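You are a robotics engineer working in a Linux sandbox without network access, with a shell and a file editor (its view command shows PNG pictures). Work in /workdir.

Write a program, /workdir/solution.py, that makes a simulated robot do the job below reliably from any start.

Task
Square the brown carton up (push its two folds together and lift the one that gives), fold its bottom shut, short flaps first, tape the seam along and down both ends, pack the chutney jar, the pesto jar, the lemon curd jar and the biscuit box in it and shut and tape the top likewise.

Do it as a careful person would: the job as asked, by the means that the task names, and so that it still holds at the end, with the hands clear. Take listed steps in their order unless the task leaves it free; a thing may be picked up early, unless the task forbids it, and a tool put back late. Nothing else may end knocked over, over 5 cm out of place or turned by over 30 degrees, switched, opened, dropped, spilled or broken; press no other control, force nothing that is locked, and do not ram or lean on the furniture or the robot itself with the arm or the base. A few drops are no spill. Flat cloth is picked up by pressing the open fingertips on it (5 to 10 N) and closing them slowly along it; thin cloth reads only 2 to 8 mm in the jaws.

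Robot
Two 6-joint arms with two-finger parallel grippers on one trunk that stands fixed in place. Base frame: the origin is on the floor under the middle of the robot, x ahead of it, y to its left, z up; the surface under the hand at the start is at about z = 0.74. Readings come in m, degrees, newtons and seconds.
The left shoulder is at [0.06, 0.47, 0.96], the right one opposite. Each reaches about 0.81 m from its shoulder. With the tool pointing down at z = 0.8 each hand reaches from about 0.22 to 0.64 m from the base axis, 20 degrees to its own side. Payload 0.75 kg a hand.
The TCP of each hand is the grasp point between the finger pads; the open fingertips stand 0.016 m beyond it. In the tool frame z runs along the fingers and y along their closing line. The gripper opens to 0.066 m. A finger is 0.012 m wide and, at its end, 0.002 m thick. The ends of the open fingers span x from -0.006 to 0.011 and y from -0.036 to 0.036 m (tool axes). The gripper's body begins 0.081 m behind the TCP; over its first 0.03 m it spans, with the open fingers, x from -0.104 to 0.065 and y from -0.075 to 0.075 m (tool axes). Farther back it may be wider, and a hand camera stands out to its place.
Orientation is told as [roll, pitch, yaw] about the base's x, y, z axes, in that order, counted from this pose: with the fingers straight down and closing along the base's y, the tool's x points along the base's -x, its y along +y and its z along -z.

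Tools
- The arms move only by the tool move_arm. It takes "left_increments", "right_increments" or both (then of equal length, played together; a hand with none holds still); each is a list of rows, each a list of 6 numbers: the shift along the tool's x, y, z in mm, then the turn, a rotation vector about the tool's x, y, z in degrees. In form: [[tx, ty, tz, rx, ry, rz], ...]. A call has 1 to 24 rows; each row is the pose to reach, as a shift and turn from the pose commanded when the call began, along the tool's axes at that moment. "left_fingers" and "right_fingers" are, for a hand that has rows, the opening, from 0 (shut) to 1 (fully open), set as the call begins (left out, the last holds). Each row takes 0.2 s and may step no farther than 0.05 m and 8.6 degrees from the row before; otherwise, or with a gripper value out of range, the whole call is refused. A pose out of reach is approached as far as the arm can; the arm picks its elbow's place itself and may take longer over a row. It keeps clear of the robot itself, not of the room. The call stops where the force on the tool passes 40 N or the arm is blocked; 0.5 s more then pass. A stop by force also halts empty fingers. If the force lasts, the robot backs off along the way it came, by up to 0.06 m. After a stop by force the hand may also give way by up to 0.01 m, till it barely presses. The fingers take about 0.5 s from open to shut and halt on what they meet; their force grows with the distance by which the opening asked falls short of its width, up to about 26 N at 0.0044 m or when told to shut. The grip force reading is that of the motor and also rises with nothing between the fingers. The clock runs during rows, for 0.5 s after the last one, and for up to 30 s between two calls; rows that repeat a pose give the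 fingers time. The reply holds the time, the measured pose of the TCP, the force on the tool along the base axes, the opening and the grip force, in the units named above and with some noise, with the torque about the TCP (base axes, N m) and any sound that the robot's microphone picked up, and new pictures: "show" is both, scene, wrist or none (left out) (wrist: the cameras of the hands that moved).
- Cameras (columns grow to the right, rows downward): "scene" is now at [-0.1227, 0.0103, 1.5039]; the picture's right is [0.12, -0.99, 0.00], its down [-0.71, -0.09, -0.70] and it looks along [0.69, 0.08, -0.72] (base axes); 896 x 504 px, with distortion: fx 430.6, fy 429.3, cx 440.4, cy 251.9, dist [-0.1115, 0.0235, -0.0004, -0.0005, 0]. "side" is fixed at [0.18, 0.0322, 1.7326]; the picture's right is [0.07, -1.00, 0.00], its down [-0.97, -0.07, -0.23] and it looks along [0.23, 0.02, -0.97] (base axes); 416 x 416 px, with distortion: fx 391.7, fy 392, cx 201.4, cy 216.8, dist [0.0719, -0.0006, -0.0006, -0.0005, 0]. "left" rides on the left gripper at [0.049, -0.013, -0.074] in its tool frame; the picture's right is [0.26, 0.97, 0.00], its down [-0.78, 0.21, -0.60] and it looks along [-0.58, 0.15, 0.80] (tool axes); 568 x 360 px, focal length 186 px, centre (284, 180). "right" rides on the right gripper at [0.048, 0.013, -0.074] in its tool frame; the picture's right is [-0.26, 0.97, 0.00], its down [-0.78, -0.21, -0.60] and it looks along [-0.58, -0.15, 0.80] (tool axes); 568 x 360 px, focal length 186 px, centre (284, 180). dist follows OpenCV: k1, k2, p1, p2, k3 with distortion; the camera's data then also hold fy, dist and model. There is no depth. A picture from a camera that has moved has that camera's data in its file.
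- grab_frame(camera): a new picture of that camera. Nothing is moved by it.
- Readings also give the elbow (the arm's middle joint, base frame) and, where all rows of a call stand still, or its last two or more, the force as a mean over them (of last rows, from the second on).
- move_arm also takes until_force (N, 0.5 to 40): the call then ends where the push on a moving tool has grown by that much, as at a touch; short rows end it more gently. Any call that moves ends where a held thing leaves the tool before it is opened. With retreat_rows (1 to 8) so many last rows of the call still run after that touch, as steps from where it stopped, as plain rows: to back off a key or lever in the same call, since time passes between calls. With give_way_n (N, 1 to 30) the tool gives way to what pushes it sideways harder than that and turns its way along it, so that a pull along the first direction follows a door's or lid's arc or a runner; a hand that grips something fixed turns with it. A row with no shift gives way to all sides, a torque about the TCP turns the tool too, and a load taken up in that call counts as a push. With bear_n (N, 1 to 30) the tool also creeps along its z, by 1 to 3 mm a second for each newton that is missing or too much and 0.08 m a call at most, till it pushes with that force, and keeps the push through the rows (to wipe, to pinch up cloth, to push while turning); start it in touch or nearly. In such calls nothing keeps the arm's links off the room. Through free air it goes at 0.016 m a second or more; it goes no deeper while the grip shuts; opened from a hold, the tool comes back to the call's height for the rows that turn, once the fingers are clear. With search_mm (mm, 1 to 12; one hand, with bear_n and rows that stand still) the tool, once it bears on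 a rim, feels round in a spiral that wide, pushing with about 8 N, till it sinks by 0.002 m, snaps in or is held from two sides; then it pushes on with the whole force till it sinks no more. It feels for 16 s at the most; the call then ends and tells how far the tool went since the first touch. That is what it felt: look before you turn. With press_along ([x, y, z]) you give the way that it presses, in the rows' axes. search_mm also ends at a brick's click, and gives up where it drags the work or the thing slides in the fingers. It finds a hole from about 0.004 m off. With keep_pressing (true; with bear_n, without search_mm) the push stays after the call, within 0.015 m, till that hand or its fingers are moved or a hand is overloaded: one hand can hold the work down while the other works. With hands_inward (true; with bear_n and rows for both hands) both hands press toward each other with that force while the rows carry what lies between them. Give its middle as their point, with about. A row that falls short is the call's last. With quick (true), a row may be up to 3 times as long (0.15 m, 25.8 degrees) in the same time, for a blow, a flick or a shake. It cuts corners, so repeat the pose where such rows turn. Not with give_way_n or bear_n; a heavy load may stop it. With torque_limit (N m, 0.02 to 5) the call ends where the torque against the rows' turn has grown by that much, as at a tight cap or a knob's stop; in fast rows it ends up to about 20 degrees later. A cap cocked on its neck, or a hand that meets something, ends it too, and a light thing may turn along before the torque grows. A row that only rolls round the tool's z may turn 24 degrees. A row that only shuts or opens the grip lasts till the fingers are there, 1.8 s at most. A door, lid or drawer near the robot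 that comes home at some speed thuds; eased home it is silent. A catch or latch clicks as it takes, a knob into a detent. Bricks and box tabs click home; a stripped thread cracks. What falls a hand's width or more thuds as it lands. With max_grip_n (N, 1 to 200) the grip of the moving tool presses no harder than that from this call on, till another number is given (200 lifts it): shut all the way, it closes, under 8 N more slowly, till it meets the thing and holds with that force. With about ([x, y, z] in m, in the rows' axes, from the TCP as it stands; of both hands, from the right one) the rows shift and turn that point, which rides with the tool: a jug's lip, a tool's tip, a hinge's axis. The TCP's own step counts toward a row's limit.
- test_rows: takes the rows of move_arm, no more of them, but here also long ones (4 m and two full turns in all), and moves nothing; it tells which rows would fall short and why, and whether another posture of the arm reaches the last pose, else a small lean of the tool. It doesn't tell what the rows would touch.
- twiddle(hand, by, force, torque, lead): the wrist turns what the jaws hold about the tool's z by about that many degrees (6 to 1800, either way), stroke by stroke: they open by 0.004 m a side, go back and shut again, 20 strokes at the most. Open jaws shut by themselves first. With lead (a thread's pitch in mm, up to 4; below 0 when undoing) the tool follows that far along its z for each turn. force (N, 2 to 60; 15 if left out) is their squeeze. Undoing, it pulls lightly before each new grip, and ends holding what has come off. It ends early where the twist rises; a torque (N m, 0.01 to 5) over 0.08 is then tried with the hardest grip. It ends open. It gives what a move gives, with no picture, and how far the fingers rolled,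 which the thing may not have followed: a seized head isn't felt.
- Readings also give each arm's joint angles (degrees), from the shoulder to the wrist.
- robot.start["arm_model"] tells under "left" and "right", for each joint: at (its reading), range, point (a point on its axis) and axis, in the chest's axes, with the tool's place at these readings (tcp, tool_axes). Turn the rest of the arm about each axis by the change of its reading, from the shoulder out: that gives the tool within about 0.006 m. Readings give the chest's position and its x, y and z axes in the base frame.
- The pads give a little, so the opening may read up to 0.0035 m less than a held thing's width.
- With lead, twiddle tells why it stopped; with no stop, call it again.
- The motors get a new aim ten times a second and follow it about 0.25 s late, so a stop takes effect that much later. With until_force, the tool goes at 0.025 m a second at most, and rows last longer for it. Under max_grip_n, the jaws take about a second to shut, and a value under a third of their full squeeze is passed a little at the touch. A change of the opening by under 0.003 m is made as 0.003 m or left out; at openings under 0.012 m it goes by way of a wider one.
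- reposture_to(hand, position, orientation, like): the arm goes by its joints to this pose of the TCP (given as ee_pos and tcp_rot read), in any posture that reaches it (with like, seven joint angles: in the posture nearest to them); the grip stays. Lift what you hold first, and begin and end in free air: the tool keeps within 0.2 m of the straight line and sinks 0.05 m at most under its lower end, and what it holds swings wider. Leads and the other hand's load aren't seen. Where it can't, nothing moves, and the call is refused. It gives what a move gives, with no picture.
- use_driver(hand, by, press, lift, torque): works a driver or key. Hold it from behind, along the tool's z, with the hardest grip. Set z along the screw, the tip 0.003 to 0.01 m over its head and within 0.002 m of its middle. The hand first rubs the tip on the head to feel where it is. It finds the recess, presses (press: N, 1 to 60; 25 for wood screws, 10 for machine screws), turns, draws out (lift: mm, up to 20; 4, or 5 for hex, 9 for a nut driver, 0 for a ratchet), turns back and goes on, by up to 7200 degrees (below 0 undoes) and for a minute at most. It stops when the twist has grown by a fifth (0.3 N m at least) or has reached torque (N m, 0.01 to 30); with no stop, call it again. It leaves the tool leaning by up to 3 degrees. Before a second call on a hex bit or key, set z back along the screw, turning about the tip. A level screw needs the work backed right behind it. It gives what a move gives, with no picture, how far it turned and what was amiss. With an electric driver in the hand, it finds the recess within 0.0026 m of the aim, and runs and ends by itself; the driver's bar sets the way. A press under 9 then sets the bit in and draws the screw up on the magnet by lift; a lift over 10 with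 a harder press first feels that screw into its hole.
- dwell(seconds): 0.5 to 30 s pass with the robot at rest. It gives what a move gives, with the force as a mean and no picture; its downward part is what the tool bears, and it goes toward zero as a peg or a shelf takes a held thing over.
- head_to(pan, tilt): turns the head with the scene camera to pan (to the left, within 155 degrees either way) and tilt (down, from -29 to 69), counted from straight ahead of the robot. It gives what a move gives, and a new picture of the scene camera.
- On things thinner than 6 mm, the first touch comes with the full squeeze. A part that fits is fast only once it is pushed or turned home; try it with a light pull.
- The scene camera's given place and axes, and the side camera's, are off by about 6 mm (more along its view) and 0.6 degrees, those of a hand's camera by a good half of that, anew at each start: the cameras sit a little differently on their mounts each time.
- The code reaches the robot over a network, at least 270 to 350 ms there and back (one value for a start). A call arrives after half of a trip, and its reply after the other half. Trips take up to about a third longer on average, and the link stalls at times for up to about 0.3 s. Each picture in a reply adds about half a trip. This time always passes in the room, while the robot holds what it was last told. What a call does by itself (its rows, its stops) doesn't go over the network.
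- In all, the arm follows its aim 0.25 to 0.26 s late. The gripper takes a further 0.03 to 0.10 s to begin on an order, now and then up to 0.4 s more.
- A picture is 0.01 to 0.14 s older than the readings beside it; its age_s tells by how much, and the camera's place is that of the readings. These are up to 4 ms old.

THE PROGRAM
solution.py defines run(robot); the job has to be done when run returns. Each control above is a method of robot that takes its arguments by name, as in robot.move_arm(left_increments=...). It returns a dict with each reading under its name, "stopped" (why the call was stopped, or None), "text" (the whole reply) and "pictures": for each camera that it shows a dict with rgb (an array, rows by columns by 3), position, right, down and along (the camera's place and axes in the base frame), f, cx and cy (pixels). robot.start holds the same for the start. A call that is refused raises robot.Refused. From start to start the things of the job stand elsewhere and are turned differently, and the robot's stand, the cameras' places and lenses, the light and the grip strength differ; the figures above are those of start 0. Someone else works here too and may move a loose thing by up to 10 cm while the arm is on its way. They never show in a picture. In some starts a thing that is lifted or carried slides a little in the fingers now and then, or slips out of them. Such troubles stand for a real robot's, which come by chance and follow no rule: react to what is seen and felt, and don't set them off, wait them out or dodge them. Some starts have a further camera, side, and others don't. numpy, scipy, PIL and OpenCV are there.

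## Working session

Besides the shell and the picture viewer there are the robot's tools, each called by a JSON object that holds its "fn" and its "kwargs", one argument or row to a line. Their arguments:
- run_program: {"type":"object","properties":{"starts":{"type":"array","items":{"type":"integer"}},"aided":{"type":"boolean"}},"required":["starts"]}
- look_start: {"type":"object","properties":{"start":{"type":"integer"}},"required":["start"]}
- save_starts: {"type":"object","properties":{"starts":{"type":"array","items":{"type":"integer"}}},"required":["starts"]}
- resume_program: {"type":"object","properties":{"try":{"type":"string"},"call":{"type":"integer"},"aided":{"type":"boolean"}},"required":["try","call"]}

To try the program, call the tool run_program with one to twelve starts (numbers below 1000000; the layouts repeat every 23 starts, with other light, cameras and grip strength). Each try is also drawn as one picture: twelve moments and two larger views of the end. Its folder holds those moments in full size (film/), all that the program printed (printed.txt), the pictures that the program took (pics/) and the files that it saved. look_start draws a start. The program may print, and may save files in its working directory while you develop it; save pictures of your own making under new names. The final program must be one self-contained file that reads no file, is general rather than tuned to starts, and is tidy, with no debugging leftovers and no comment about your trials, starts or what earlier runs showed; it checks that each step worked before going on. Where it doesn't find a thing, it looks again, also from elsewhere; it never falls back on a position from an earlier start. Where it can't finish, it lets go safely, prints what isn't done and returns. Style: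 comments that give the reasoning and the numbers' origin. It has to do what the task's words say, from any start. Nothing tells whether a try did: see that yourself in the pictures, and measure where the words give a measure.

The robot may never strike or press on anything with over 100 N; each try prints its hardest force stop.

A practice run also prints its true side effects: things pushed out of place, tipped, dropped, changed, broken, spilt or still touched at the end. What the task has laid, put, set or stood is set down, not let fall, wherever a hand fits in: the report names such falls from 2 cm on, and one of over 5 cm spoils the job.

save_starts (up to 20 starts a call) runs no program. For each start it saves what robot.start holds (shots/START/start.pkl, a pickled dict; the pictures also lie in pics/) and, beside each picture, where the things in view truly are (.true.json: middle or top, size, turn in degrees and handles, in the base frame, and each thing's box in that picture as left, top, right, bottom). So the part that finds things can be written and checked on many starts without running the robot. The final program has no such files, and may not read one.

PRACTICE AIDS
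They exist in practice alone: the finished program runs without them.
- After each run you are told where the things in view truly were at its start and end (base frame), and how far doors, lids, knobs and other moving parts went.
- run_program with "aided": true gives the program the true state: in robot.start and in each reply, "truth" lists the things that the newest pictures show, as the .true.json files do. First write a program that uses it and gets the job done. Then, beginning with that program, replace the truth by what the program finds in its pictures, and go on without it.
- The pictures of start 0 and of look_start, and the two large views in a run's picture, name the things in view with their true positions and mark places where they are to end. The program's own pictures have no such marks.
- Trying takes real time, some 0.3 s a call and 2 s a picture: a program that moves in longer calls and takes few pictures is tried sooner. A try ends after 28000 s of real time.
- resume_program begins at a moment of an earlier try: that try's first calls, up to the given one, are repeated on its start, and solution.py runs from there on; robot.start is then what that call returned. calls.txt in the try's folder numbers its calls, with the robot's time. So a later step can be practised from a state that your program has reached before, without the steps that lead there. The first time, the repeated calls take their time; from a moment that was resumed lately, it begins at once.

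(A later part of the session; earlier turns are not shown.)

```bash
cd /workdir && cat src/b_vision.py
```

```text
# ----------------------------------------------------------------------------
# The carton: a parallelogram of four walls with a flap at either end of each.
# ----------------------------------------------------------------------------
TABLE = 0.74
LENGTH, WIDTH, HEIGHT, FLAP, BOARD = 0.2, 0.15, 0.101, 0.074, 0.0035
NEAR, FAR, RIGHT, LEFT = range(4)  # the sides of the standing carton, as the robot sees them
SLOT = 0.003  # a flap is this much shorter than its wall at either end


class Carton:
    """`axes` are the long walls' direction, the one across them and the tube's axis.

    `corner` is the angle between the walls, 90 being square.  `upper` and `lower` hold the flaps'
    angles, by side: 0 in line with the wall, 90 shut.
    """

    def __init__(self, centre, axes, corner=90.0, upper=0.0, lower=0.0):
        self.centre, self.axes, self.corner = centre, axes, corner
        self.upper, self.lower = np.ones(4) * upper, np.ones(4) * lower
        self.along, self.side, self.up = axes.T

    def changed(self, by):
        """by: as changes() gives it.  A change of the corner leaves the left wall where it is."""
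        axes, corner = spin(by[3:6]) @ self.axes, self.corner + by[6]
        centre = self.centre + by[:3] + axes @ (heading(corner) - heading(self.corner)) * WIDTH / 2
        return Carton(centre, axes, corner, self.upper + by[7:11], self.lower + by[11:])

    def but(self, **parts):
        return Carton(**{name: getattr(self, name) for name in ("centre", "axes", "corner", "upper", "lower")} | parts)

    def carried(self, start, end):
        """The carton after the hand that holds it has gone from the pose `start` to the pose `end`."""
        change = end[1] @ start[1].T
        return self.but(centre=end[0] + change @ (self.centre - start[0]), axes=change @ self.axes)

    @property
    def mouth(self):
        """The middle between the upper short flaps' creases."""
        return self.centre + self.up * (HEIGHT / 2 - BOARD)

    def wall(self, side):
        """Middle of the board, outward direction and half the length of a wall."""
        short = self.axes @ heading(self.corner)
        offset, outward, half = ((self.along * LENGTH / 2, np.cross(short, self.up), WIDTH / 2) if side < RIGHT
                                 else (short * WIDTH / 2, self.side, LENGTH / 2))
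        sign = -1 if side % 2 else 1
        return self.centre + (offset + outward * BOARD / 2) * sign, outward * sign, half

    def crease(self, side, end=1):
        """Middle of a flap's crease and the direction out of the box.  Short flaps fold one board lower."""
        middle, outward, _ = self.wall(side)
        return middle + self.up * end * (HEIGHT / 2 - BOARD * (side < RIGHT)), outward

    def boards(self):
        """Middles, axes (length, height, thickness) and half sizes of the twelve boards."""
        middles, axes, halves = [], [], []
        for side in range(4):
            middle, outward, half = self.wall(side)
            length = np.cross(self.up, outward)
            middles.append(middle)
            axes.append([length, self.up, outward])
            halves.append([half, HEIGHT / 2 - BOARD * (side < RIGHT), BOARD / 2])
            for end, angle in ((1, self.upper[side]), (-1, self.lower[side])):
                s, c = np.sin(np.radians(angle)), np.cos(np.radians(angle))
                flap = self.up * end * c - outward * s
                middles.append(middle + self.up * end * halves[side * 3][1] + flap * (FLAP / 2 + 0.001))
                axes.append([length, flap, outward * c + self.up * end * s])
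                halves.append([half - SLOT, FLAP / 2, BOARD / 2])
        return np.array(middles), np.array(axes), np.array(halves)


def lying(origin, across, corner=2.0):
    """The carton on its left wall, whose middle is over `origin`; at 2 degrees it is flat, as it comes."""
    axes = np.column_stack([across, Z, np.cross(across, Z)])
    return Carton(flat(origin) + Z * (TABLE + BOARD) + axes @ heading(corner) * WIDTH / 2, axes, corner)


def standing(place, along, shut=False):
    """The square carton on the edges of its lower flaps, or on its shut bottom."""
    height = TABLE + HEIGHT / 2 + (BOARD / 2 if shut else FLAP + 0.001)
    return Carton(flat(place) + Z * height, np.column_stack([along, np.cross(Z, along), Z]), lower=90.0 * shut)


def changes(shift=0.0, height=0.0, tilt=0.0, yaw=0.0, corner=0.0, upper=0.0, lower=0.0):
    """A carton's 15 freedoms (m and degrees), as a change or as how far each is in doubt."""
    return np.r_[np.ones(2) * shift, height, tilt, tilt, yaw, corner, np.ones(4) * upper, np.ones(4) * lower]


def board_points(boards, which, local):
    middles, axes, halves = boards
    return middles[which] + np.einsum("nij,ni->nj", axes[which], local * halves[which])


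def first_hit(boards, eye, rays):
    """In lengths of each ray, where it first meets a board; infinite if nowhere."""
    middles, axes, halves = boards
    start = np.einsum("bij,bj->bi", axes, eye - middles)
    slope = np.einsum("bij,nj->nbi", axes, rays) + 1e-12
    ends = (-halves - start) / slope, (halves - start) / slope
    enter, leave = np.minimum(*ends).max(2), np.maximum(*ends).min(2)
    return np.where((enter < leave) & (enter > 0), enter, np.inf).min(1)


# ----------------------------------------------------------------------------
# Pictures.
# ----------------------------------------------------------------------------
class View:
    """One picture, with its camera's pose: `axes` has the picture's right, down and along as columns."""

    def __init__(self, picture, camera, arm=None):
        self.camera, self.arm, self.joints = camera, arm, arm and arm.told_joints
        rgb = cv2.GaussianBlur(np.asarray(picture["rgb"], np.float32), (0, 0), 0.7)
        # Table and walls are nearly white: scaled to a grey of 180, they take out cast and exposure.
        pale = rgb[(rgb[..., 2] > 100) & (rgb[..., 0] < 1.45 * rgb[..., 2])]
        self.rgb = rgb * 180 / (np.median(pale, 0) if len(pale) > 3000 else np.float32((185, 172, 152)))
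        self.focus = vec(picture["f"], picture.get("fy", picture["f"]))
        self.middle = vec(picture["cx"], picture["cy"]) - 0.5
        self.lens = vec(*picture.get("dist", [0] * 5))
        axes = np.column_stack([picture["right"], picture["down"], picture["along"]])
        self.told = self.pose = vec(*picture["position"]), Rotation.from_matrix(axes).as_matrix()

    def corrected(self, errors):
        """The camera's pose, given the shift and turn of its mount and then its arm's joint offsets."""
        eye, axes = self.arm.corrected(self.told, self.joints, errors[6:]) if self.arm else self.told
        return eye + axes @ errors[:3], axes @ spin(errors[3:6])

    def project(self, points, pose=None):
        eye, axes = pose or self.pose
        local = (np.atleast_2d(points) - eye) @ axes
        x, y = np.clip(local[:, :2] / np.maximum(local[:, 2:], 1e-3), -2, 2).T
        k1, k2, p1, p2, k3 = self.lens
        r = x * x + y * y
        radial = 1 + r * (k1 + r * (k2 + r * k3))
        return np.column_stack([x * radial + 2 * p1 * x * y + p2 * (r + 2 * x * x),
                                y * radial + 2 * p2 * x * y + p1 * (r + 2 * y * y)]) * self.focus + self.middle

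    def rays(self, pixels):
        plain = (np.reshape(pixels, (-1, 1, 2)) - self.middle) / self.focus
        plain = cv2.undistortPoints(plain, np.eye(3), self.lens).reshape(-1, 2)
        return np.column_stack([plain, np.ones(len(plain))]) @ self.pose[1].T

    def at_height(self, pixels, z):
        eye, rays = self.pose[0], self.rays(pixels)
        return eye + rays * (z - eye[2]) / rays[:, 2:]

    def sample(self, image, pixels):
        """Values of `image` at an array of pixels; not a number outside the picture."""
        maps = np.asarray(pixels, np.float32)
        return cv2.remap(image, maps[..., 0], maps[..., 1], cv2.INTER_LINEAR, borderValue=(np.nan,) * 3)

    def outline(self, boards):
        """Points of the boards' edges that lie against the background, and the outward way in the picture."""
        middles, axes, halves = boards
        which, local, tangent, outward = [], [], [], []
        for board in range(len(middles)):
            for run, across in ((0, 1), (1, 0)):
                count = int(halves[board, run] / 0.003)
                for sign in (1, -1):
                    points = np.zeros((count, 3))
                    points[:, run], points[:, across] = (np.arange(count) + 0.5) / count * 2 - 1, sign
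                    which += [board] * count
                    local.append(points)
                    tangent += [axes[board, run]] * count
                    outward += [axes[board, across] * sign] * count
        which, local, tangent, outward = np.array(which), np.vstack(local), np.array(tangent), np.array(outward)
        eye = self.pose[0]
        away = np.cross(tangent, board_points(boards, which, local) - eye)
        away *= (np.sign((away * outward).sum(1)) / np.linalg.norm(away, axis=1))[:, None]
        local[:, 2] = np.sign((away * axes[which, 2]).sum(1))  # of a board's two faces, the one that shows outermost
        points = board_points(boards, which, local)
        pixels = self.project(points)
        run = self.project(points + tangent * 0.001) - pixels
        normals = run[:, ::-1] * (1, -1) / (np.linalg.norm(run, axis=1, keepdims=True) + 1e-9)
        normals *= np.sign(((self.project(points + away * 0.001) - pixels) * normals).sum(1))[:, None]
        depth = (points - eye) @ self.pose[1][:, 2]
        keep = (depth > 0.03) & (pixels > 3).all(1) & (pixels < np.array(self.rgb.shape[1::-1]) - 4).all(1)
        for beyond in (0.5, 2.5, 5):
            rays = points + away * (depth * beyond / self.focus[0])[:, None] - eye
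            keep[keep] = np.isinf(first_hit(boards, eye, rays[keep]))
        return which[keep], local[keep], pixels[keep], normals[keep]

    def edges(self, pixels, normals, reach):
        """How far along its normal each point is from a step from brown to paler, how clear that is, and
        whether something black is at the point.

        The step is sought in the blue channel, in which card and table differ most.  It needs brown on
        its inner side, which leaves out the black robot.
        """
        if not len(pixels):
            return np.zeros(0), np.zeros(0), np.zeros(0, bool)
        steps = np.arange(-reach - 6, reach + 7)
        lines = pixels[:, None] + normals[:, None] * steps[:, None]
        aside = normals[:, None, ::-1] * (1, -1)
        red, _, blue = np.moveaxis(sum(self.sample(self.rgb, lines + aside * k) for k in (-1, 0, 1)) / 3, 2, 0)
        tint = np.log((red + 6) / (blue + 6))

        def shifted(values, by):
            return values[:, 6 + by:values.shape[1] - 6 + by]

        rise = shifted(blue, 1) - shifted(blue, -1)
        brown = np.fmax.reduce([shifted(tint, k) for k in (-2, -3, -4, -6)])
        paler = np.clip((brown - shifted(tint, 3) - 0.12) / 0.15, 0, 1) * (brown > 0.25)
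        clear = np.nan_to_num(np.clip(rise / (shifted(blue, 2) + 10) / 0.25, 0, 1) * paler)
        rise = np.nan_to_num(rise)
        peak = (rise >= np.roll(rise, 1, 1)) & (rise > np.roll(rise, -1, 1))
        peak[:, [0, -1]] = False
        best = np.argmax(clear * peak * np.exp(-(steps[6:-6] / reach) ** 2), 1)
        rows = np.arange(len(best))
        before, here, after = (rise[rows, np.clip(best + k, 0, 2 * reach)] for k in (-1, 0, 1))
        fine = np.clip((before - after) / (2 * (before - 2 * here + after) - 1e-6), -0.5, 0.5)
        black = (red < 75) & (tint < 0.25)
        return best - reach + fine, (clear * peak)[rows, best], black[:, reach + 2:reach + 11].any(1)

    def brown(self):
        """1 where the picture has the colour of card, -1 where not, 0 where the black robot may hide it."""
        red, green, blue = np.moveaxis(np.log(self.rgb + 6), 2, 0)
        tint = red - blue
        card = (tint > 0.27) & (tint < 0.9) & (red - green > 0.28 * tint) & (red - green < 0.6 * tint)
        return np.where(card, 1, np.where(self.rgb.max(2) < 75, 0, -1)).astype(np.float32)

    def silhouette(self, boards):
        mask = np.zeros(self.rgb.shape[:2], np.uint8)
        corners = np.array(list(itertools.product((-1, 1), repeat=3)))
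        for board in range(len(boards[0])):
            pixels = self.project(board_points(boards, np.full(8, board), corners))
            cv2.fillConvexPoly(mask, cv2.convexHull(np.round(pixels).astype(np.int32)), 1)
        return mask

    def search(self, carton, span, swing):
        """The carton, moved by up to `span` pixels and `swing` degrees, where it covers the most brown."""
        brown, found = np.pad(self.brown(), span, constant_values=-1), []
        for yaw in np.arange(-swing, swing + 1, 5):
            guess = carton.changed(changes(yaw=yaw))
            for reach in (span, 8):  # the second round takes out what perspective has changed
                mask = self.silhouette(guess.boards())
                x, y, w, h = cv2.boundingRect(mask)
                window = brown[y + span - reach:y + span + reach + h, x + span - reach:x + span + reach + w]
                cover = cv2.matchTemplate(window, mask[y:y + h, x:x + w].astype(np.float32), cv2.TM_CCORR)
                _, score, _, best = cv2.minMaxLoc(cover)
                there = self.at_height(self.project(guess.centre) + best - reach, guess.centre[2])[0]
                guess = guess.changed(changes(shift=(there - guess.centre)[:2]))
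            found.append((score, guess))
        return max(found, key=lambda entry: entry[0])[1]


class Eyes:
    """The cameras, with what is known of their errors."""

    # Doubt in a mount (m, degrees; twice as much along the view) and in the joints' readings, as the robot's
    # description gives it, and what calibration leaves over in a single picture.
    SCENE_DOUBT = vec(0.006, 0.006, 0.01, 0.6, 0.6, 0.6, 0, 0, 0, 0, 0, 0)
    HAND_DOUBT = vec(0.003, 0.003, 0.006, 0.35, 0.35, 0.35, 1.0, 0.5, 0.5, 2.5, 1.5, 2.5)
    SLACK = np.repeat((0.001, 0.2, 0), (3, 3, 6))

    def __init__(self, body):
        self.body = body
        self.errors = {camera: np.zeros(12) for camera in ("scene", "left", "right")}

    def look(self, camera="scene"):
        picture = self.body.call("grab_frame", camera=camera)["pictures"][camera]
        view = View(picture, camera, getattr(self.body, camera, None))
        view.pose = view.corrected(self.errors[camera])
        return view

    def fit(self, carton, doubt, views, reaches=(14, 10, 7, 5, 4, 3), learn=False):
        """Bring the carton's outline onto the edges in the pictures; with `learn`, the cameras' errors too.

        Returns the carton and, for each picture, the share of its unhidden outline that lies on an edge.
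        """
        cameras = list(self.errors)
        scale = np.concatenate([doubt, self.SCENE_DOUBT * learn, *[self.HAND_DOUBT * learn] * 2,
                                *(self.SLACK * (1 if view.arm else 0.3) for view in views)])
        state = np.zeros(len(scale))  # in units of the doubt, so that its own weight is 1
        for reach in reaches:
            now = state * scale
            boards = carton.changed(now[:15]).boards()
            nudged = {i: carton.changed(now[:15] + np.eye(15)[i] * doubt * 0.01).boards() for i in np.flatnonzero(doubt)}
            slopes, misses, weights, shares = [], [], [], []
            for index, view in enumerate(views):
                own, slack = 15 + 12 * cameras.index(view.camera), 51 + 12 * index
                errors = self.errors[view.camera] + now[own:own + 12] + now[slack:slack + 12]
                view.pose = view.corrected(errors)
                which, local, pixels, normals = view.outline(boards)
                points = board_points(boards, which, local)
                slope = np.zeros((len(points), len(scale)))
                for i, other in nudged.items():
                    slope[:, i] = ((view.project(board_points(other, which, local)) - pixels) * normals).sum(1) * 100
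                for first, i in itertools.product((own, slack), range(12)):
                    if scale[first + i]:
                        pose = view.corrected(errors + np.eye(12)[i] * scale[first + i] * 0.01)
                        slope[:, first + i] = ((view.project(points, pose) - pixels) * normals).sum(1) * 100
                miss, clear, hidden = view.edges(pixels, normals, reach)
                slopes.append(slope), misses.append(miss), weights.append(clear)
                shares.append(((clear > 0.3) & (abs(miss) < 1.5)).sum() / ((clear > 0.3) | ~hidden).sum().clip(30))
            slope, miss, clear = map(np.concatenate, (slopes, misses, weights))
            step = np.zeros(len(scale))
            for noise in reach / vec(1, 2, 4, 6):  # edges that disagree with the rest count less and less
                weighted = slope.T * clear / (noise ** 2 + (miss - slope @ step) ** 2) / 4
                step = np.linalg.solve(weighted @ slope + np.eye(len(scale)), weighted @ miss - state)
            state += step
        for index, camera in enumerate(cameras):
            self.errors[camera] = self.errors[camera] + (state * scale)[15 + 12 * index:27 + 12 * index]
        return carton.changed((state * scale)[:15]), np.array(shares)
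```

```bash
cd /workdir && cat src/b_vision2.py src/c_room.py
```

```text
# ----------------------------------------------------------------------------
# The other things.  Each is sought in a plan: the picture as it would fall on the level of the thing's top.
# ----------------------------------------------------------------------------
TRAY_FLOOR = TABLE + 0.004
JAR = vec(0.052, 0.069)  # width between the jaws, height
BISCUITS = vec(0.045, 0.06)


class Plan:
    """A square of `half` metres around `centre` at 1 mm a pixel; rows run along x, columns along y."""

    def __init__(self, view, centre, half):
        self.half = round(half * 1000)
        self.centre = centre
        cells = np.indices((2 * self.half + 1,) * 2).reshape(2, -1).T
        pixels = view.project(self.point(cells)).reshape(2 * self.half + 1, -1, 2)
        self.log = np.log(np.nan_to_num(view.sample(view.rgb, pixels)) + 6)
        self.red, self.green, self.blue = np.moveaxis(self.log, 2, 0)

    def point(self, cells):
        return self.centre + (np.asarray(cells) - self.half) / 1000 @ np.eye(3)[:2]

    def blobs(self, mask, least):
        """Middle, long direction, length and width of each patch of at least `least` square millimetres."""
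        labels, count = ndimage.label(cv2.morphologyEx(mask.astype(np.uint8), cv2.MORPH_OPEN, np.ones((3, 3))))
        for label in 1 + np.flatnonzero(np.bincount(labels.ravel(), minlength=count + 1)[1:] >= least):
            points = self.point(np.argwhere(labels == label))
            way = np.linalg.eigh(np.cov(points.T))[1][:, 2]
            across = np.cross(Z, way)
            ends = np.percentile(points @ np.column_stack([way, across]), (0.5, 99.5), axis=0)
            yield way * ends[:, 0].mean() + across * ends[:, 1].mean() + Z * self.centre[2], way, *(ends[1] - ends[0])


def best_cell(score):
    return np.array(np.unravel_index(score.argmax(), score.shape))


def find_jars(view, around, half):
    """The middles of the lids: smooth golden discs of 24 mm radius with an edge all round."""
    plan = Plan(view, flat(around) + Z * (TRAY_FLOOR + JAR[1]), half)
    smooth = cv2.GaussianBlur(plan.log, (0, 0), 1)
    slope = np.sqrt(sum(np.gradient(smooth, axis=axis) ** 2 for axis in (0, 1)).sum(2))
    edge = slope / (slope + 0.06)
    tint, orange = plan.red - plan.blue, plan.red - plan.green
    gold = (tint > 0.2) & (orange > -0.12) & (orange < 0.33 * tint)
    radius = np.hypot(*np.indices((61, 61)) - 30)

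    def mean(values, where):
        return cv2.filter2D(values.astype(np.float32), -1, where / where.sum(), borderType=cv2.BORDER_CONSTANT)

    score = (mean(edge, abs(radius - 24) < 1) - mean(edge, radius < 19)) * mean(gold, radius < 20) ** 2
    found = []
    while score.max() > 0.33:
        cell = best_cell(score)
        found.append(plan.point(cell))
        cv2.circle(score, cell[::-1].tolist(), 45, 0, -1)
    return found


def find_biscuits(view, around, half):
    """Middle and long direction of the biscuit box's top: pale, with a dark frame of 39 by 72 mm."""
    plan = Plan(view, flat(around) + Z * (TRAY_FLOOR + BISCUITS[1]), half)
    tint = plan.red - plan.blue
    layers = np.dstack([tint, (tint < 0.25) & (plan.blue > np.log(100))]).astype(np.float32)

    def match(yaw):
        turning = cv2.getRotationMatrix2D((plan.half,) * 2, -yaw, 1)
        brown, white = np.moveaxis(cv2.warpAffine(layers, turning, layers.shape[:2]), 2, 0)
        steps = []
        for axis, size, frame in ((0, (30, 3), 36), (1, (3, 62), 19)):
            line = cv2.blur(brown, size)
            steps += [np.roll(line, sign * frame, axis) - np.roll(line, sign * (frame - 6), axis) for sign in (1, -1)]
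        score = np.prod(np.clip(steps, 0, 0.3), 0) ** 0.25 * cv2.blur(white, (29, 61)) ** 2
        cell = best_cell(score)
        return score.max(), yaw, (cv2.invertAffineTransform(turning) @ (*cell[::-1], 1))[::-1]

    rough = max(map(match, range(-90, 90, 6)), key=lambda entry: entry[0])[1]
    score, yaw, cell = max(map(match, range(rough - 4, rough + 5)), key=lambda entry: entry[0])
    return [(plan.point(cell), heading(yaw))] if score > 0.17 else []


def find_tray(view):
    """Points round the rim of the green tray."""
    plan = Plan(view, vec(0.5, 0.15, TABLE + 0.01), 0.36)
    green = (plan.green - plan.red > 0.15) & (plan.green - plan.blue > 0.05)
    green = ndimage.binary_opening(green, iterations=2)
    labels = ndimage.label(ndimage.maximum_filter(green, 61))[0] * green  # what stands on it cuts it in pieces
    cells = np.argwhere(labels == 1 + np.bincount(labels.ravel(), minlength=2)[1:].argmax())
    return rim(plan.point(cv2.boxPoints(cv2.minAreaRect(cells.astype(np.float32))))) if len(cells) > 3000 else None


def rim(corners):
    return np.vstack([np.linspace(a, b, 20) for a, b in zip(corners, np.roll(corners, 1, 0))])


def find_gun(view, around, half):
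    """The front end of the tape gun's red handle (21 by 131 mm) and the way from there to its nose.

    The roll's red hub tells which end is the front.  From afar the handle's flank shows too, so it is
    sought at half its height; from close above, at its top.
    """
    plan = Plan(view, flat(around) + Z * (TABLE + (0.04 if view.arm else 0.029)), half)
    blobs = list(plan.blobs((plan.red - plan.green > 0.33) & (plan.green - plan.blue < 0.5 * (plan.red - plan.green)), 600))
    for (middle, way, length, width), (hub, *_) in itertools.permutations(blobs, 2):
        if 0.11 < length < 0.175 and width < 0.07 and 0.08 < abs((hub - middle) @ way) < 0.17:
            way = way * np.sign((hub - middle) @ way)
            return middle + way * (length / 2 if view.arm else 0.066), way
    return None


def find_table_edge(view):
    """How far ahead the table begins: coming toward the robot, the first darkening right across it."""
    plan = Plan(view, vec(0.25, -0.1, TABLE), 0.3)
    pale = np.where(plan.red - plan.blue < 0.25, plan.blue, np.nan)
    drop = np.nanmedian(pale[238:388] - plan.blue[230:380], axis=1)
    return plan.point((234 + np.flatnonzero(drop > 0.2).max(initial=0), 0))[0]


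# ----------------------------------------------------------------------------
# What must not be touched, and the state of the job.
# ----------------------------------------------------------------------------
PARKED = vec(40, -9, 96, 0, 93, 5)  # either arm's joints with the hand high on its own side
ASIDE = vec(0, -9, 96, 0, 93, 0)  # the same, out of the scene camera's way


def block(x, y, z):
    return np.array(list(itertools.product(*(np.linspace(a, b, int((b - a) / 0.025) + 2) for a, b in (x, y, z)))))


# The gripper in the tool's frame: rail, depth camera, hand camera, wrist, and the open fingers' backs.
GRIPPER = np.vstack([block((-0.023, 0.023), (-0.075, 0.075), (-0.111, -0.081)),
                     block((-0.104, -0.04), (-0.022, 0.022), (-0.13, -0.085)),
                     block((0.037, 0.065), (-0.026, 0.026), (-0.088, -0.06)),
                     block((-0.035, 0.035), (-0.035, 0.035), (-0.24, -0.111))])
FINGERS = np.array([(x * width, y * back, z) for z, width, back in ((0.014, 0.006, 0.036), (-0.01, 0.011, 0.047),
                                                                    (-0.03, 0.015, 0.056), (-0.055, 0.02, 0.065))
                    for x in (-1, 1) for y in (-1, 1)])


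def posts(points, radius, top):
    """Obstacles are upright cylinders: x, y, radius and height of the top."""
    return np.array([(*point[:2], radius, top) for point in points]).reshape(-1, 4)


def gun_posts(front, nose):
    """The lying tape gun, from its handle's front end: handle, roll, and the arm that bears the roller."""
    left = np.cross(Z, nose)
    return np.vstack([posts(np.linspace(front, front - nose * 0.125, 7), 0.015, TABLE + 0.045),
                      posts([front + nose * 0.058 + left * 0.03], 0.053, TABLE + 0.06),
                      posts(np.linspace(front, front + nose * 0.155 - left * 0.03, 7), 0.02, TABLE + 0.06)])


def distance(points, obstacles):
    """From the nearest of the points to the nearest obstacle."""
    beside = np.linalg.norm(points[:, None, :2] - obstacles[:, :2], axis=2) - obstacles[:, 2]
    return np.maximum(beside, points[:, 2:] - obstacles[:, 3]).min(initial=1)


def leeway(arm, pose, obstacles, carton=None):
    """How far (m) the hand at this pose is from trouble; below 0 it is in it.

    A degree to a joint's limit or to a nearly straight wrist counts as 3 mm.  The robot's own platform ends
    at x = 0.2 and z = 0.82, and the robot refuses to bring a wrist within 0.12 m of its shoulder's axis.
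    """
    found = arm.postures(pose)
    if not found:
        return -1.0
    wrist = pose[0] - pose[1][:, 2] * HAND - arm.shoulder
    points = pose[0] + np.vstack([GRIPPER, FINGERS]) @ pose[1].T
    margins = [room(found[0]) * 0.003, (found[0][4] - 15) * 0.003, 0.612 - np.linalg.norm(wrist), np.hypot(*wrist[:2]) - 0.12,
               np.maximum(points[:, 0] - 0.2, points[:, 2] - 0.82).min(), distance(points, obstacles)]
    if carton:
        middles, axes, halves = carton.boards()
        margins.append((abs(np.einsum("bij,nbj->nbi", axes, points[:, None] - middles)) - halves).max(2).min())
    return min(margins)


class Job:
    """The robot, and what it has seen."""

    def __init__(self, robot):
        self.body = Body(robot)
        self.eyes = Eyes(self.body)
        self.carton = self.edge = self.tray = self.gun = None

    def views(self, arm, spot):
        """Pictures to seek a thing in: the scene camera's, then a hand's from above round `spot`."""
        yield self.eyes.look()
        for swing in (0, -25, 25):
            out = turn(Z, swing) @ unit(flat(spot - arm.shoulder))
            self.body.travel({arm: arm.within_reach(tips_at(flat(spot) - out * 0.14 + Z * 0.97, leaning(out, 5)))},
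                             fingers={arm: 1})
            yield self.eyes.look(arm.name)

    def seek(self, name, finder, arm, spot):
        for view in self.views(arm, spot):
            found = finder(view)
            if found is not None:
                return found
        raise Failed(f"the {name} is nowhere to be seen")

    def survey(self):
        """Look over the table with the arms aside.  The head then stays, so that its camera can be calibrated."""
        body = self.body
        for arm in body.arms:
            body.reposture(arm, ASIDE)
        body.call("head_to", pan=-5, tilt=52)
        self.edge = find_table_edge(self.eyes.look())
        self.tray = self.seek("tray", find_tray, body.left, vec(0.5, 0.2, 0))
        self.seek_gun()

    def seek_gun(self):
        right = self.body.right
        ahead = flat(right.shoulder) + X * 0.42
        self.gun = self.seek("tape gun", lambda view: find_gun(view, ahead, 0.35), right, ahead)

    def obstacles(self):
        """The tray, the row of things down its middle, and the tape gun."""
        middle = self.tray.mean(0)
        way = np.linalg.svd(self.tray - middle)[2][0]
        return np.vstack([posts(self.tray, 0.002, TABLE + 0.013), gun_posts(*self.gun),
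                          posts(np.linspace(middle - way * 0.14, middle + way * 0.14, 12), 0.03, TRAY_FLOOR + JAR[1])])

    def locate(self, doubt, *hands, guess=None):
        """Find the carton near where it should be; failing that, farther off and with all cameras."""
        guess = guess or self.carton
        views = [self.eyes.look(camera) for camera in ("scene", *(arm.name for arm in hands))]
        carton, shares = self.eyes.fit(guess, doubt, views)
        if shares[0] < 0.75:
            views += [self.eyes.look(arm.name) for arm in self.body.arms if arm not in hands]
            other, others = self.eyes.fit(views[0].search(guess, 110, 50), doubt, views, (20, 14, 10, 7, 5, 4, 3))
            if others[0] > shares[0]:
                carton, shares = other, others
        if shares[0] < 0.5:
            raise Failed("the carton does not look as it should")
        self.carton = carton
        return carton

    def free_place(self, overhang, x, y, gap):
        """The place for the standing carton nearest to (x, y) that keeps `gap` from the tray and has its
        middle `overhang` behind the table's edge.  Where it must be farther ahead, it is farther left too, or
        the left hand would not reach it.
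        """
        ahead = max(x, self.edge + overhang)
        corners = np.array([ALONG * i * 0.104 + np.cross(Z, ALONG) * j * 0.079 for i, j in ((1, 1), (1, -1), (-1, -1), (-1, 1))])
        place = vec(ahead, y + ahead - x, TABLE)
        while distance(rim(place + corners), self.obstacles()) < gap and place[1] > -0.14:
            place -= Y * 0.005
        return place


ALONG = heading(160)  # the seam's direction at which both hands reach all four flaps, and the gun the seam

# Postures that look at the flat carton and between them move every joint widely: of some hundred such
# postures, the seven that leave the least doubt in the fingertips' place (0.8 mm).
VIEWPOINTS = {
    "left": ((43, 35, 85, 78, 55, -55), (43, 48, 42, 31, 88, -96), (81, 37, 70, -63, 69, -135), (79, 29, 96, -74, 55, -92),
             (77, 41, 60, -40, 76, 23), (76, 45, 44, -21, 86, 88), (32, 53, 51, 73, 81, 111)),
    "right": ((6, 34, 70, 53, 98, 117), (72, 47, 47, -28, 105, 54), (79, 19, 110, -68, 81, 14), (84, 34, 86, -56, 89, -108),
              (79, 37, 75, -54, 102, -144), (21, 36, 55, 28, 92, -160), (18, 22, 100, 55, 65, -20))}


def calibrate(job):
    """Use the flat carton as a target to find the joints' offsets and how the three cameras are mounted.

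    As read, the fingertips are up to 15 mm and 6 degrees off; afterwards they agree with the pictures to 1 or 2 mm.
    """
    body, eyes = job.body, job.eyes
    for _ in range(3):
        job.locate(FLAT)
        views = [eyes.look()]
        for arm in body.arms:
            for q in VIEWPOINTS[arm.name]:
                body.travel({arm: vec(*q)}, fingers={arm: 1}, rest=2)
                views.append(eyes.look(arm.name))
            body.travel({arm: PARKED})
        views.append(eyes.look())
        before = dict(eyes.errors)
        carton, shares = eyes.fit(lying(job.carton.wall(LEFT)[0], job.carton.along), changes(0.02, 0.0005, 0.1, 3), views,
                                  (36, 30, 20, 12, 8, 5, 4, 3, 3), learn=True)
        if min(shares[0], shares[-1]) > 0.7 and np.median(shares) > 0.7:
            job.carton = carton
            for arm in body.arms:
                arm.offsets = eyes.errors[arm.name][6:]
                body.reposture(arm, ASIDE)
            return
        eyes.errors = before  # the carton was moved meanwhile
    raise Failed("the cameras do not agree about the carton")


FLAT = changes(0.02, 0.003, 0.3, 5)
```

```bash
cd /workdir && cat src/d_square.py; cat dev/hooks.py; cat dev/gun0.py
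```

```text
# ----------------------------------------------------------------------------
# Squaring the carton.  It comes flat with its bottom flaps toward the robot.  `origin` is on the table under
# the middle of its lower long wall, and `across` runs from its left fold to its right one.
# ----------------------------------------------------------------------------
def flat_frame(carton):
    return flat(carton.wall(LEFT)[0]) + Z * TABLE, unit(flat(carton.along))


def footprint(origin, across, spare=0.0):
    up = np.cross(Z, across) * (HEIGHT / 2 + FLAP)
    start, end = origin - across * LENGTH / 2, origin + across * (LENGTH / 2 + WIDTH + spare)
    return rim(np.array([start - up, start + up, end + up, end - up]))


def corner_at(point, toward, tilt):
    """The shut, leaning hand with the upper corner of its 12 mm wide fingertips at `point`."""
    axes = leaning(toward, tilt)
    return tips_at(point + axes[:, 0] * 0.006, axes)


def beside_folds(body, origin, across, gap, height):
    """The push only buckles the carton where it acts on the creases themselves, 3.5 and 9 mm above the table.

    A fingertip that stands on the table meets them with its upper corner when it leans by 15 and by 42 degrees.
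    """
    return {body.left: corner_at(origin - across * (LENGTH / 2 + gap) + Z * (height + 0.003), across, 15),
            body.right: corner_at(origin + across * (LENGTH / 2 + WIDTH + gap) + Z * (height + 0.008), -across, 42)}


def roof_grasp(carton, back, lift, dip):
    """The right hand at the lying tube's upper bottom flap, its fingers `dip` degrees below level."""
    across = unit(flat(carton.along))
    up = np.cross(Z, across)
    point = carton.crease(RIGHT)[0] + across * 0.02 - up * (0.05 + back) + Z * lift
    return point, tool_axes(turn(across, -dip) @ up, across)


def squaring_place(job):
    """Where, between tray and tape gun, the hands have the most room for squaring the carton."""
    body, obstacles = job.body, job.obstacles()

    def merit(x, y, yaw):
        origin, across = vec(x, y, TABLE), heading(yaw)
        outline = footprint(origin, across)
        tube = lying(origin + across * 0.02 + np.cross(Z, across) * 0.02, across, 28)
        least = min(distance(outline, obstacles), 0.64 - outline[:, 0].max(), x - across[0] * 0.12 - job.edge, 0.03)
        for arm, pose in (*beside_folds(body, origin, across, 0.018, 0).items(), (body.right, roof_grasp(tube, 0, 0, 24))):
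            least = least if least < -0.02 else min(least, leeway(arm, pose, obstacles))
        return least - 0.05 * np.hypot(x - 0.39, y + 0.1) - 0.0001 * abs(yaw + 70)

    x, y, yaw = max(itertools.product(np.arange(0.35, 0.47, 0.015), np.arange(-0.2, 0.04, 0.015), range(-105, -49, 5)),
                    key=lambda place: merit(*place))
    return vec(x, y, TABLE), heading(yaw)


def drag_flat(job, goal):
    """Slide the flat carton under the fingertips: under both hands, once the right one has brought it near."""
    body, obstacles = job.body, job.obstacles()
    left, right = body.arms

    def pads(hands, origin, across, height=0.0):
        # Fingertips only grip within 15 degrees of upright.
        spots = {left: -0.05, right: 0.19} if left in hands else {right: 0.075}
        points = {arm: origin + across * spot + Z * height for arm, spot in spots.items()}
        return {arm: tips_at(point, leaning(unit(flat(point - arm.shoulder)), 10)) for arm, point in points.items()}

    def route(start, bulge, late):
        """Poses about the carton's middle, with a bulge in the way and the turn made early or late."""
        ends = [origin + across * WIDTH / 2 for origin, across in (start, goal)]
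        for share in np.linspace(0, 1, 9):
            across = heading(bearing(start[1]) + wrap(bearing(goal[1]) - bearing(start[1])) * share ** late)
            yield ends[0] + (ends[1] - ends[0]) * share + bulge * np.sin(share * np.pi) - across * WIDTH / 2, across

    def merit(way):
        outlines = [footprint(*pose) for pose in way]
        farthest = max(0.64, outlines[0][:, 0].max())
        return sum(min(distance(outline, obstacles), farthest - outline[:, 0].max() + 0.01, 0.02) for outline in outlines)

    for _ in range(10):
        start = flat_frame(job.locate(FLAT))
        if np.linalg.norm(footprint(*start) - footprint(*goal), axis=1).max() < 0.014:
            return
        way = max((list(route(start, vec(x, y, 0), late)) for x in (0, -0.03) for y in (0, 0.03, -0.03) for late in (1, 0.4, 2.5)),
                  key=merit)
        hands = body.arms
        if any(leeway(arm, pose, obstacles) < 0.008 for frame in way for arm, pose in pads(hands, *frame, 0.02).items()):
            hands = (right,)
            shift = flat(goal[0] - start[0] + (goal[1] - start[1]) * WIDTH / 2)
            way = [start, (start[0] + unit(shift) * min(np.linalg.norm(shift), 0.06), way[2][1])]
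        body.travel({arm: arm.within_reach(pose) for arm, pose in pads(hands, *start, 0.11).items()},
                    fingers=dict.fromkeys(hands, 1))
        body.place(pads(hands, *start, 0.035))
        if np.linalg.norm(flat_frame(job.locate(FLAT))[0] - start[0]) < 0.015:  # still where it was
            body.move(pads(hands, *start, 0.026))
            body.feel(dict.fromkeys(hands, -Z), 0.04, lag=0.003, step=0.003)
            heights = {arm: arm.goal[0][2] - pose[0][2] for arm, pose in pads(hands, *start).items()}
            body.move({arm: [pads(hands, *frame, heights[arm])[arm] for frame in way[1:]] for arm in hands}, step=0.012, swing=3)
            body.move({arm: (arm.pose[0] + Z * 0.01, arm.goal[1]) for arm in hands})
            job.carton = lying(*way[-1])
        body.move({arm: arm.within_reach(arm.shifted(Z * 0.1)) for arm in hands})
        body.travel(dict.fromkeys(hands, PARKED))
    raise Failed("the flat carton does not follow the hands")


def pop_open(job, raised):
    """Push the two folds together and lift the right one till the tube pops open.  Tells whether it did.

    `raised` sets the right fingertip higher on its fold.
    """
    body = job.body
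    left, right = body.arms
    origin, across = flat_frame(job.carton)
    up = np.cross(Z, across)
    body.travel({arm: arm.within_reach(pose) for arm, pose in beside_folds(body, origin, across, 0.014, 0.12).items()},
                fingers={left: 0, right: 0})
    body.place(beside_folds(body, origin, across, 0.014, 0.03))
    if np.linalg.norm(flat_frame(job.locate(FLAT))[0] - origin) > 0.006:
        return False
    body.place(beside_folds(body, origin, across, 0.014, 0.01))
    body.feel({left: -Z, right: -Z}, 0.03, lag=0.003, step=0.003)
    body.move({left: (flat(left.goal[0]) + Z * (left.pose[0][2] - 0.004), left.goal[1]),
               right: (flat(right.goal[0]) + Z * (right.pose[0][2] + raised), right.goal[1])})
    if not body.feel({right: -across}, 0.07, lag=0.014, step=0.007):
        return False
    right.goal = right.pose[0], right.goal[1]
    crease = right.tips - right.goal[1][:, 0] * 0.006 - turn(-up, 2) @ across * WIDTH

    def fold(angle, shift=0.0):
        """The fingertip's corner stays in the notch of the fold, which turns half as fast as the wall."""
        return corner_at(crease + shift + turn(-up, angle) @ across * WIDTH, -across,
                         np.interp(angle, (20, 50, 90), (42, 25, 3)))

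    def squeeze(angle, force):
        return {right: -unit(across * LENGTH + turn(-up, angle) @ across * WIDTH) * force}

    # It buckles at 15 to 20 N.  At 44 degrees the fold of a carton that is still flat lies 23 mm outside the arc.
    for angle, force in ((2, 6), (6, 12), (10, 18), (14, 21), (21, 12), (32, 7), (44, 6)):
        body.move({right: fold(angle)}, push=squeeze(angle, force), step=0.01, rest=1)
        if abs(right.lag @ across) > 0.012:
            body.move({right: fold(2, across * 0.012)}, push={right: 0 * Z}, step=0.01)
            return False

    # The creases spring back by 50 degrees, so the tube is opened to 80 to stay open at 30.  The rising
    # left wall would meet the left hand's camera: that hand leans away, a little sideways to keep its
    # wrist bent, and the tube is handed to the right meanwhile so that it does not lean over the tray.
    stop = left.tips + Z * 0.003
    for angle, aside, ahead, lean in ((46, 0.01, 0, 15), (50, 0.04, 0, 22), (62, 0.06, 0, 33), (78, 0.07, 0, 40),
                                      (62, 0.06, 0.01, 33), (48, 0.04, 0.02, 22), (32, 0.02, 0.02, 15)):
        shift = across * aside + up * ahead
        axes = tool_axes(across * np.tan(np.radians(lean)) - up * (lean - 15) / 90 - Z, -across)
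        body.move({right: fold(angle, shift), left: tips_at(stop + shift, axes)},
                  push=squeeze(angle, 6), step=0.012, swing=4)
    body.move({right: right.goal}, push={right: 0 * Z})
    job.carton = lying(crease + shift - across * LENGTH / 2, across, 28)
    return True


def open_tube(job):
    """From the flat carton to a tube that lies open by about 30 degrees."""
    body = job.body
    left, right = body.arms
    for raised in (0, 0.001, -0.002, 0.002, 0, -0.003):
        drag_flat(job, squaring_place(job))
        popped = pop_open(job, raised)
        across = flat_frame(job.carton)[1]
        body.move({right: [right.shifted(across * 0.015), right.shifted(across * 0.015 + Z * 0.1)],
                   left: [left.shifted(Z * 0.03 - across * 0.015), left.within_reach(left.shifted(Z * 0.15 - across * 0.03))]})
        body.travel({left: PARKED})
        if job.locate(LYING).corner > 15:
            return
        if popped:
            job.carton = lying(*flat_frame(job.carton))
        body.travel({right: PARKED})
    raise Failed("the carton does not pop open")


LYING = changes(0.02, 0.001, 0.5, 6, corner=12, upper=2, lower=2)
HANGING = changes(0.012, 0.005, 3, 3, corner=12, upper=3, lower=2)
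STANDING = changes(0.015, 0.001, 0.5, 6, corner=8, upper=12, lower=2)


def holds_card(arm):
    """A 3.5 mm board reads 2 to 4 mm in the jaws."""
    return 0.0013 < arm.gap < 0.007


def pinch(crease, outward, angle, back):
    """The hand that holds a flap by its free edge, `angle` degrees inward from upright."""
    flap = turn(np.cross(outward, Z), angle) @ Z
    return crease + flap * 0.05, tool_axes(-flap, back)


def long_flaps(body, place, yaw, corner, spreads=(0, 0)):
    """Both hands' poses on the long flaps of a tube that hangs 2 cm above `place`.

    They hold toward opposite corners, so that bringing them together squares the tube.
    """
    centre, along = place + Z * (FLAP + HEIGHT + 0.02), heading(yaw)
    side, half = np.cross(Z, along), heading(yaw + corner) * WIDTH / 2
    return {body.left: pinch(centre - half - along * 0.04, -side, -spreads[0], along),
            body.right: pinch(centre + half + along * 0.02, side, -spreads[1], along)}


def lift_tube(job, place):
    """Take the lying tube by its upper bottom flap and let it hang bottom up."""
    body, right = job.body, job.body.right
    for _ in range(3):
        # There is no room behind the flap for a straight way in: the lower finger swings under its edge.
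        body.move({right: roof_grasp(job.carton, 0.03, 0.11, 75)}, fingers={right: 0.65})
        tube = job.locate(LYING)
        body.place({right: roof_grasp(tube, 0.035, 0.03, 50)}, step=0.02, swing=4)
        body.place({right: [roof_grasp(tube, 0.02, 0.004, 40), roof_grasp(tube, 0, 0, 24)]}, step=0.012, swing=4)
        body.grip({right: 0})
        if holds_card(right):
            break
        body.grip({right: 0.65})
        body.move({right: [roof_grasp(tube, 0.02, 0.004, 40), roof_grasp(tube, 0.035, 0.03, 50)]}, step=0.012, swing=4)
    else:
        raise Failed("the right hand does not get hold of the tube's flap")
    # Turning about the level long edge keeps the tube's weight from shearing it.
    hung = long_flaps(body, place + vec(-0.035, -0.05, 0), -112, tube.corner)[right]
    body.place({right: [roof_grasp(tube, -0.01, 0.07, 32), roof_grasp(tube, -0.02, 0.15, 55),
                        roof_grasp(tube, -0.02, 0.18, 90), hung]}, step=0.015, swing=4)
    job.locate(HANGING, guess=tube.carried(roof_grasp(tube, 0, 0, 0), right.pose))


def bend_square(job, place):
    """The left hand takes the other long flap, both bend the hanging tube square, and the right sets it down."""
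    body = job.body
    left, right = body.arms
    for _ in range(3):
        along = unit(flat(job.carton.along))
        point, axes = pinch(job.carton.crease(LEFT)[0] - along * 0.04, np.cross(along, Z), 0, along)
        body.travel({left: left.within_reach((point + Z * 0.06 + Y * 0.02, axes))}, fingers={left: 0.65})
        body.place({left: left.within_reach((point + Z * 0.045, axes))})
        body.move({left: left.within_reach((point, axes), 0.6)}, step=0.015)
        body.grip({left: 0})
        if holds_card(left):
            break
        body.grip({left: 0.65})
        body.move({left: left.within_reach(left.shifted(Z * 0.06))})
        job.locate(HANGING, left)
    else:
        raise Failed("the left hand does not get hold of the tube's flap")
    # The creases spring back by about 47 degrees: bent to their limit of 135 they leave the tube square.
    # A crease is stiff till it has once been bent by 20 degrees.  The left flap is loosened here, for a
    # push to fold it later; the right one stays stiff, for the short flaps to square the tube against.
    for x, y, yaw, corner, spreads in (
            (-0.025, -0.03, -135, 60, (5, 5)), (-0.015, 0, -155, 90, (20, 5)), (-0.015, 0.01, -170, 115, (40, 5)),
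            (-0.015, 0.01, -175, 148, (52, 5)), (-0.015, 0.01, -175, 122, (30, 5)), (-0.025, 0.02, -172, 104, (-8, 6))):
        body.move({arm: arm.within_reach(pose, 0.6) for arm, pose in long_flaps(body, place + vec(x, y, 0), yaw, corner, spreads).items()},
                  step=0.01, swing=4)
    body.grip({left: 0.7})
    body.move({left: left.within_reach(left.shifted(Z * 0.05 + Y * 0.03))})
    body.travel({left: PARKED})


def set_down(job, place):
    """The right hand, which holds the right long flap, stands the tube on `place`."""
    body, right = job.body, job.body.right
    over = long_flaps(body, place, bearing(ALONG), 90)[right]
    body.place({right: over}, step=0.01, swing=4)
    tube = job.locate(HANGING, guess=standing(place, ALONG).changed(changes(height=0.02)))
    body.move({right: right.shifted(flat(place - tube.centre) - Z * 0.008)}, step=0.01)
    body.feel({right: -Z}, 0.025, lag=0.002, step=0.003)
    body.grip({right: 0.7})
    body.move({right: right.within_reach(right.shifted(Z * 0.06))})
    job.locate(STANDING, guess=standing(place, ALONG).but(corner=tube.corner))


def square_up(job):
    """Make a square tube of the flat carton and stand it bottom up."""
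    job.survey()
    job.seek("carton", lambda view: sight_flat(job, view), job.body.right, vec(0.45, -0.15, 0))
    drag_flat(job, squaring_place(job))
    calibrate(job)
    job.survey()
    open_tube(job)
    place = job.free_place(0.08, 0.355, -0.07, 0.03)
    bending = vec(0.345, min(place[1], -0.07), TABLE)
    lift_tube(job, bending)
    bend_square(job, bending)
    set_down(job, place)


def sight_flat(job, view):
    """Seek the flat carton all over the table."""
    carton, shares = job.eyes.fit(view.search(lying(vec(0.46, -0.08, 0), -Y), 120, 60), FLAT, [view])
    job.carton = carton if shares[0] > 0.6 else None
    return job.carton

# ======================= development hooks =======================
import builtins,pickle,os,glob,time as _time
np.set_printoptions(precision=4, suppress=True, linewidth=200)
_log=open('log.txt','a') if os.path.exists('.link') else None
def log(*a):
    builtins.print(*a,file=_log,flush=True) if _log else builtins.print(*a)
A=vec
_Body=Body
class Body(_Body):
    def __init__(s,robot,resume=None):
        _Body.__init__(s,robot); s.n=0; s.T={}; s.hist={}; s.note(robot.start); s.extra={}
        if resume:
            run,n=resume; H=pickle.load(open(glob.glob('/workdir/runs/%s*/hist.pkl'%run)[0],'rb'))
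            s.n=n; s.hist={k:v for k,v in H.items() if k<=n}; st=pickle.loads(H[n])
            for a in s.arms:
                if n and 'left_ee_pos' in robot.start: a.__dict__.update({k:v for k,v in st[a.name].items() if k not in('pose','joints','force','gap')})
                else: a.__dict__.update(st[a.name])
            s.T=st['T']; s.extra=st['extra']
        else:
            for a in s.arms: s.reposture(a,a.joints)
    def note(s,r):
        for t in r.get('truth') or []: s.T[t['name']]=dict(t,at=s.n)
        if r.get('stopped'): log('STOPPED',s.n,r['stopped'][:110])
        ex=[l for l in r['text'].split('\n') if l and not l.startswith(('left_','right_','chest','head pan','time_s','taken','left joints allow','right joints allow','stops so far','stopped in'))]
        if ex: log('  [%d]'%s.n,' | '.join(ex))
    def call(s,name,**k):
        r=_Body.call(s,name,**k); s.n+=1; s.note(r)
        if r.get('stopped') and not getattr(s,'soft',0): s.ang('stop'); raise SystemExit
        for a in s.arms:
            if a.name+'_increments' in k and abs(a.joints[4])<18: log('   !! %s q5=%.0f at %d'%(a.name,a.joints[4],s.n))
        if 0:
            with open('stiff.pkl','ab') as f: pickle.dump([(a.name,a.nearest(a.sent,a.goal_joints),a.joints,a.force,r[a.name+'_moment']) for a in s.arms],f)
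        return r
    def mark(s,tag=None):
        s.hist[s.n]=pickle.dumps(dict(left=s.left.__dict__,right=s.right.__dict__,T=s.T,extra=s.extra)); pickle.dump(s.hist,open('hist.pkl','wb'))
        if tag: log('== MARK',tag,s.n)
    def grab(s,*cams):
        for c in cams: r=s.call('grab_frame',camera=c)
        return r['pictures'][cams[-1]]
    def st(s,tag='',arms=None):
        s.mark()
        log(tag,'#%d'%s.n,*['%s tip%s lag%s F%s g%.4f'%(a.name[0],a.tips.round(3),(a.lag*1000).round(0),a.force.round(0),a.gap) for a in arms or s.arms])
    def ang(s,tag='',cam='scene'):
        if cam: s.grab(cam)
        o=[]; s.mark()
        for n,t in sorted(s.T.items()):
            if 'now' in t and t['at']>=s.n-1 and (abs(t['now'])>2.5 or 'flap' not in n) and n[13:] not in('back wall','right wall'): o.append('%s=%.0f'%(''.join(w[0] for w in n.split()[2:]) if 'flap' not in n else n.split()[2][:2]+n.split()[3][0].upper(),t['now']))
        c=s.T.get('brown carton',{})
        log(tag,'#%d'%s.n,' '.join(o),'| c',c.get('centre'),c.get('yaw'),c.get('tilt'),'' if c.get('at',0)>=s.n-1 else 'old')
    def repo(s,arm,pose,flip=0):
        q=arm.postures(pose)[flip]; arm.goal_joints=q; arm.lean*=0; arm.trim*=0; p,R=arm.sent=arm.aim(pose)
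        return s.call('reposture_to',hand=arm.name,position=list(map(float,p)),orientation=list(map(float,Rotation.from_matrix(R@FINGERS_DOWN).as_euler('xyz',degrees=True))),like=list(map(float,np.insert(q,2,0))))
def flat_frame(T):
    i=T['brown carton inside']; u=heading(i['yaw']); v=np.cross(Z,u)
    o=A(*i['top'])+v*.0445; o[2]=.74
    return o,u,v
def dump(b,*names):
    for n,t in sorted(b.T.items()):
        if t['at']>=b.n-1 and any(k in n for k in names): log('    ',n,{k:v for k,v in t.items() if k not in('name','box','at','moves','shut_open')})
def cframe(b):
    c=b.T['brown carton']; u=heading(c['yaw']); return A(*c['centre'][:2],.74),u,np.cross(Z,u)
def hinge(b,name):
    t=b.T['brown carton '+name+' flap']; ax=unit(A(*t['axis'])); return A(*t['pivot']),ax,np.cross(ax,Z)
def flap(b,name):
    """crease middle, outward direction, angle of a flap from the truth, the tube standing."""
    t=b.T['brown carton '+name+' flap']; p=A(*t['pivot']); ax=unit(flat(A(*t['axis'])))
    return p,np.cross(Z,ax),t['now']
def park(b,arm):
    b.travel({arm:arm.nearest((A(.3,-arm.sign*.27,1.08),tool_axes(-Z,arm.goal[1][:,0])),arm.goal_joints)})
def frame(b,w='bottom'):
    N=flap(b,'right '+w)[0]; F=flap(b,'left '+w)[0]; a=np.cross(flap(b,'back '+w)[1],Z)
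    return (N+F)/2,a,np.cross(Z,a)
al=np.radians(47)
eT=A(np.cos(al),0,np.sin(al)); nT=A(0,-1,0); G=np.column_stack([eT,nT,np.cross(eT,nT)])
ROLLER=G@A(.194,-.0325,.013)
def gunpose(P,T,phi):
    zg=np.cross(Z,T); e=-(T*np.cos(np.radians(phi))+Z*np.sin(np.radians(phi))); R=np.column_stack([e,np.cross(zg,e),zg])@G.T
    return P-R@ROLLER,R
def gun(b,cam='side'):
    b.grab(cam); t=b.T.get('red tape gun'); R=b.right
    d=R.pose[1].T@(A(*t['centre'])-A(*t['handles'][0]))
    log('   gun',t['centre'],t['yaw'],t['tilt'],t['foot_top_z'],'ang %.1f'%np.degrees(np.arctan2(d[2],d[0])),'c in tool',(R.pose[1].T@(t['centre']-R.pose[0])).round(3),'old' if t['at']<b.n else '',{k:v for k,v in t.items() if k not in('name','centre','yaw','tilt','foot_top_z','handles','at','size','box')})
def gunat(b,cam='scene',tag=''):
    """true roller place (from the truth's centre and handle) against the reading's."""
    b.grab(cam); t=b.T.get('red tape gun'); R=b.right; p,Rm=R.pose
    c=A(*t['centre']); h=A(*t['handles'][0]); Gm=Rm@G
    # the handle point lies at (-93,-18,0) from the centre
    d0=Gm@unit(A(.093,.018,0)); d=unit(c-h); ax=np.cross(d0,d); Gt=turn(ax,np.degrees(np.arcsin(np.linalg.norm(ax))))@Gm
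    r=c+Gt@A(.141,-.0505,0); r0=p+Rm@ROLLER
    log('   gun',tag,'#%d'%b.n,'roller',r.round(3),'minus read',((r-r0)*1000).round(0),'lag',((R.goal[0]+R.goal[1]@ROLLER-r0)*1000).round(0),'F',R.force.round(0),'yaw',t['yaw'],t['tilt'],'old' if t['at']<b.n else '',{k:v for k,v in t.items() if k not in('name','centre','yaw','tilt','foot_top_z','handles','at','size','box')},[n for n in b.T if 'tape' in n and 'gun' not in n])
    b.mark(); return r-r0
```

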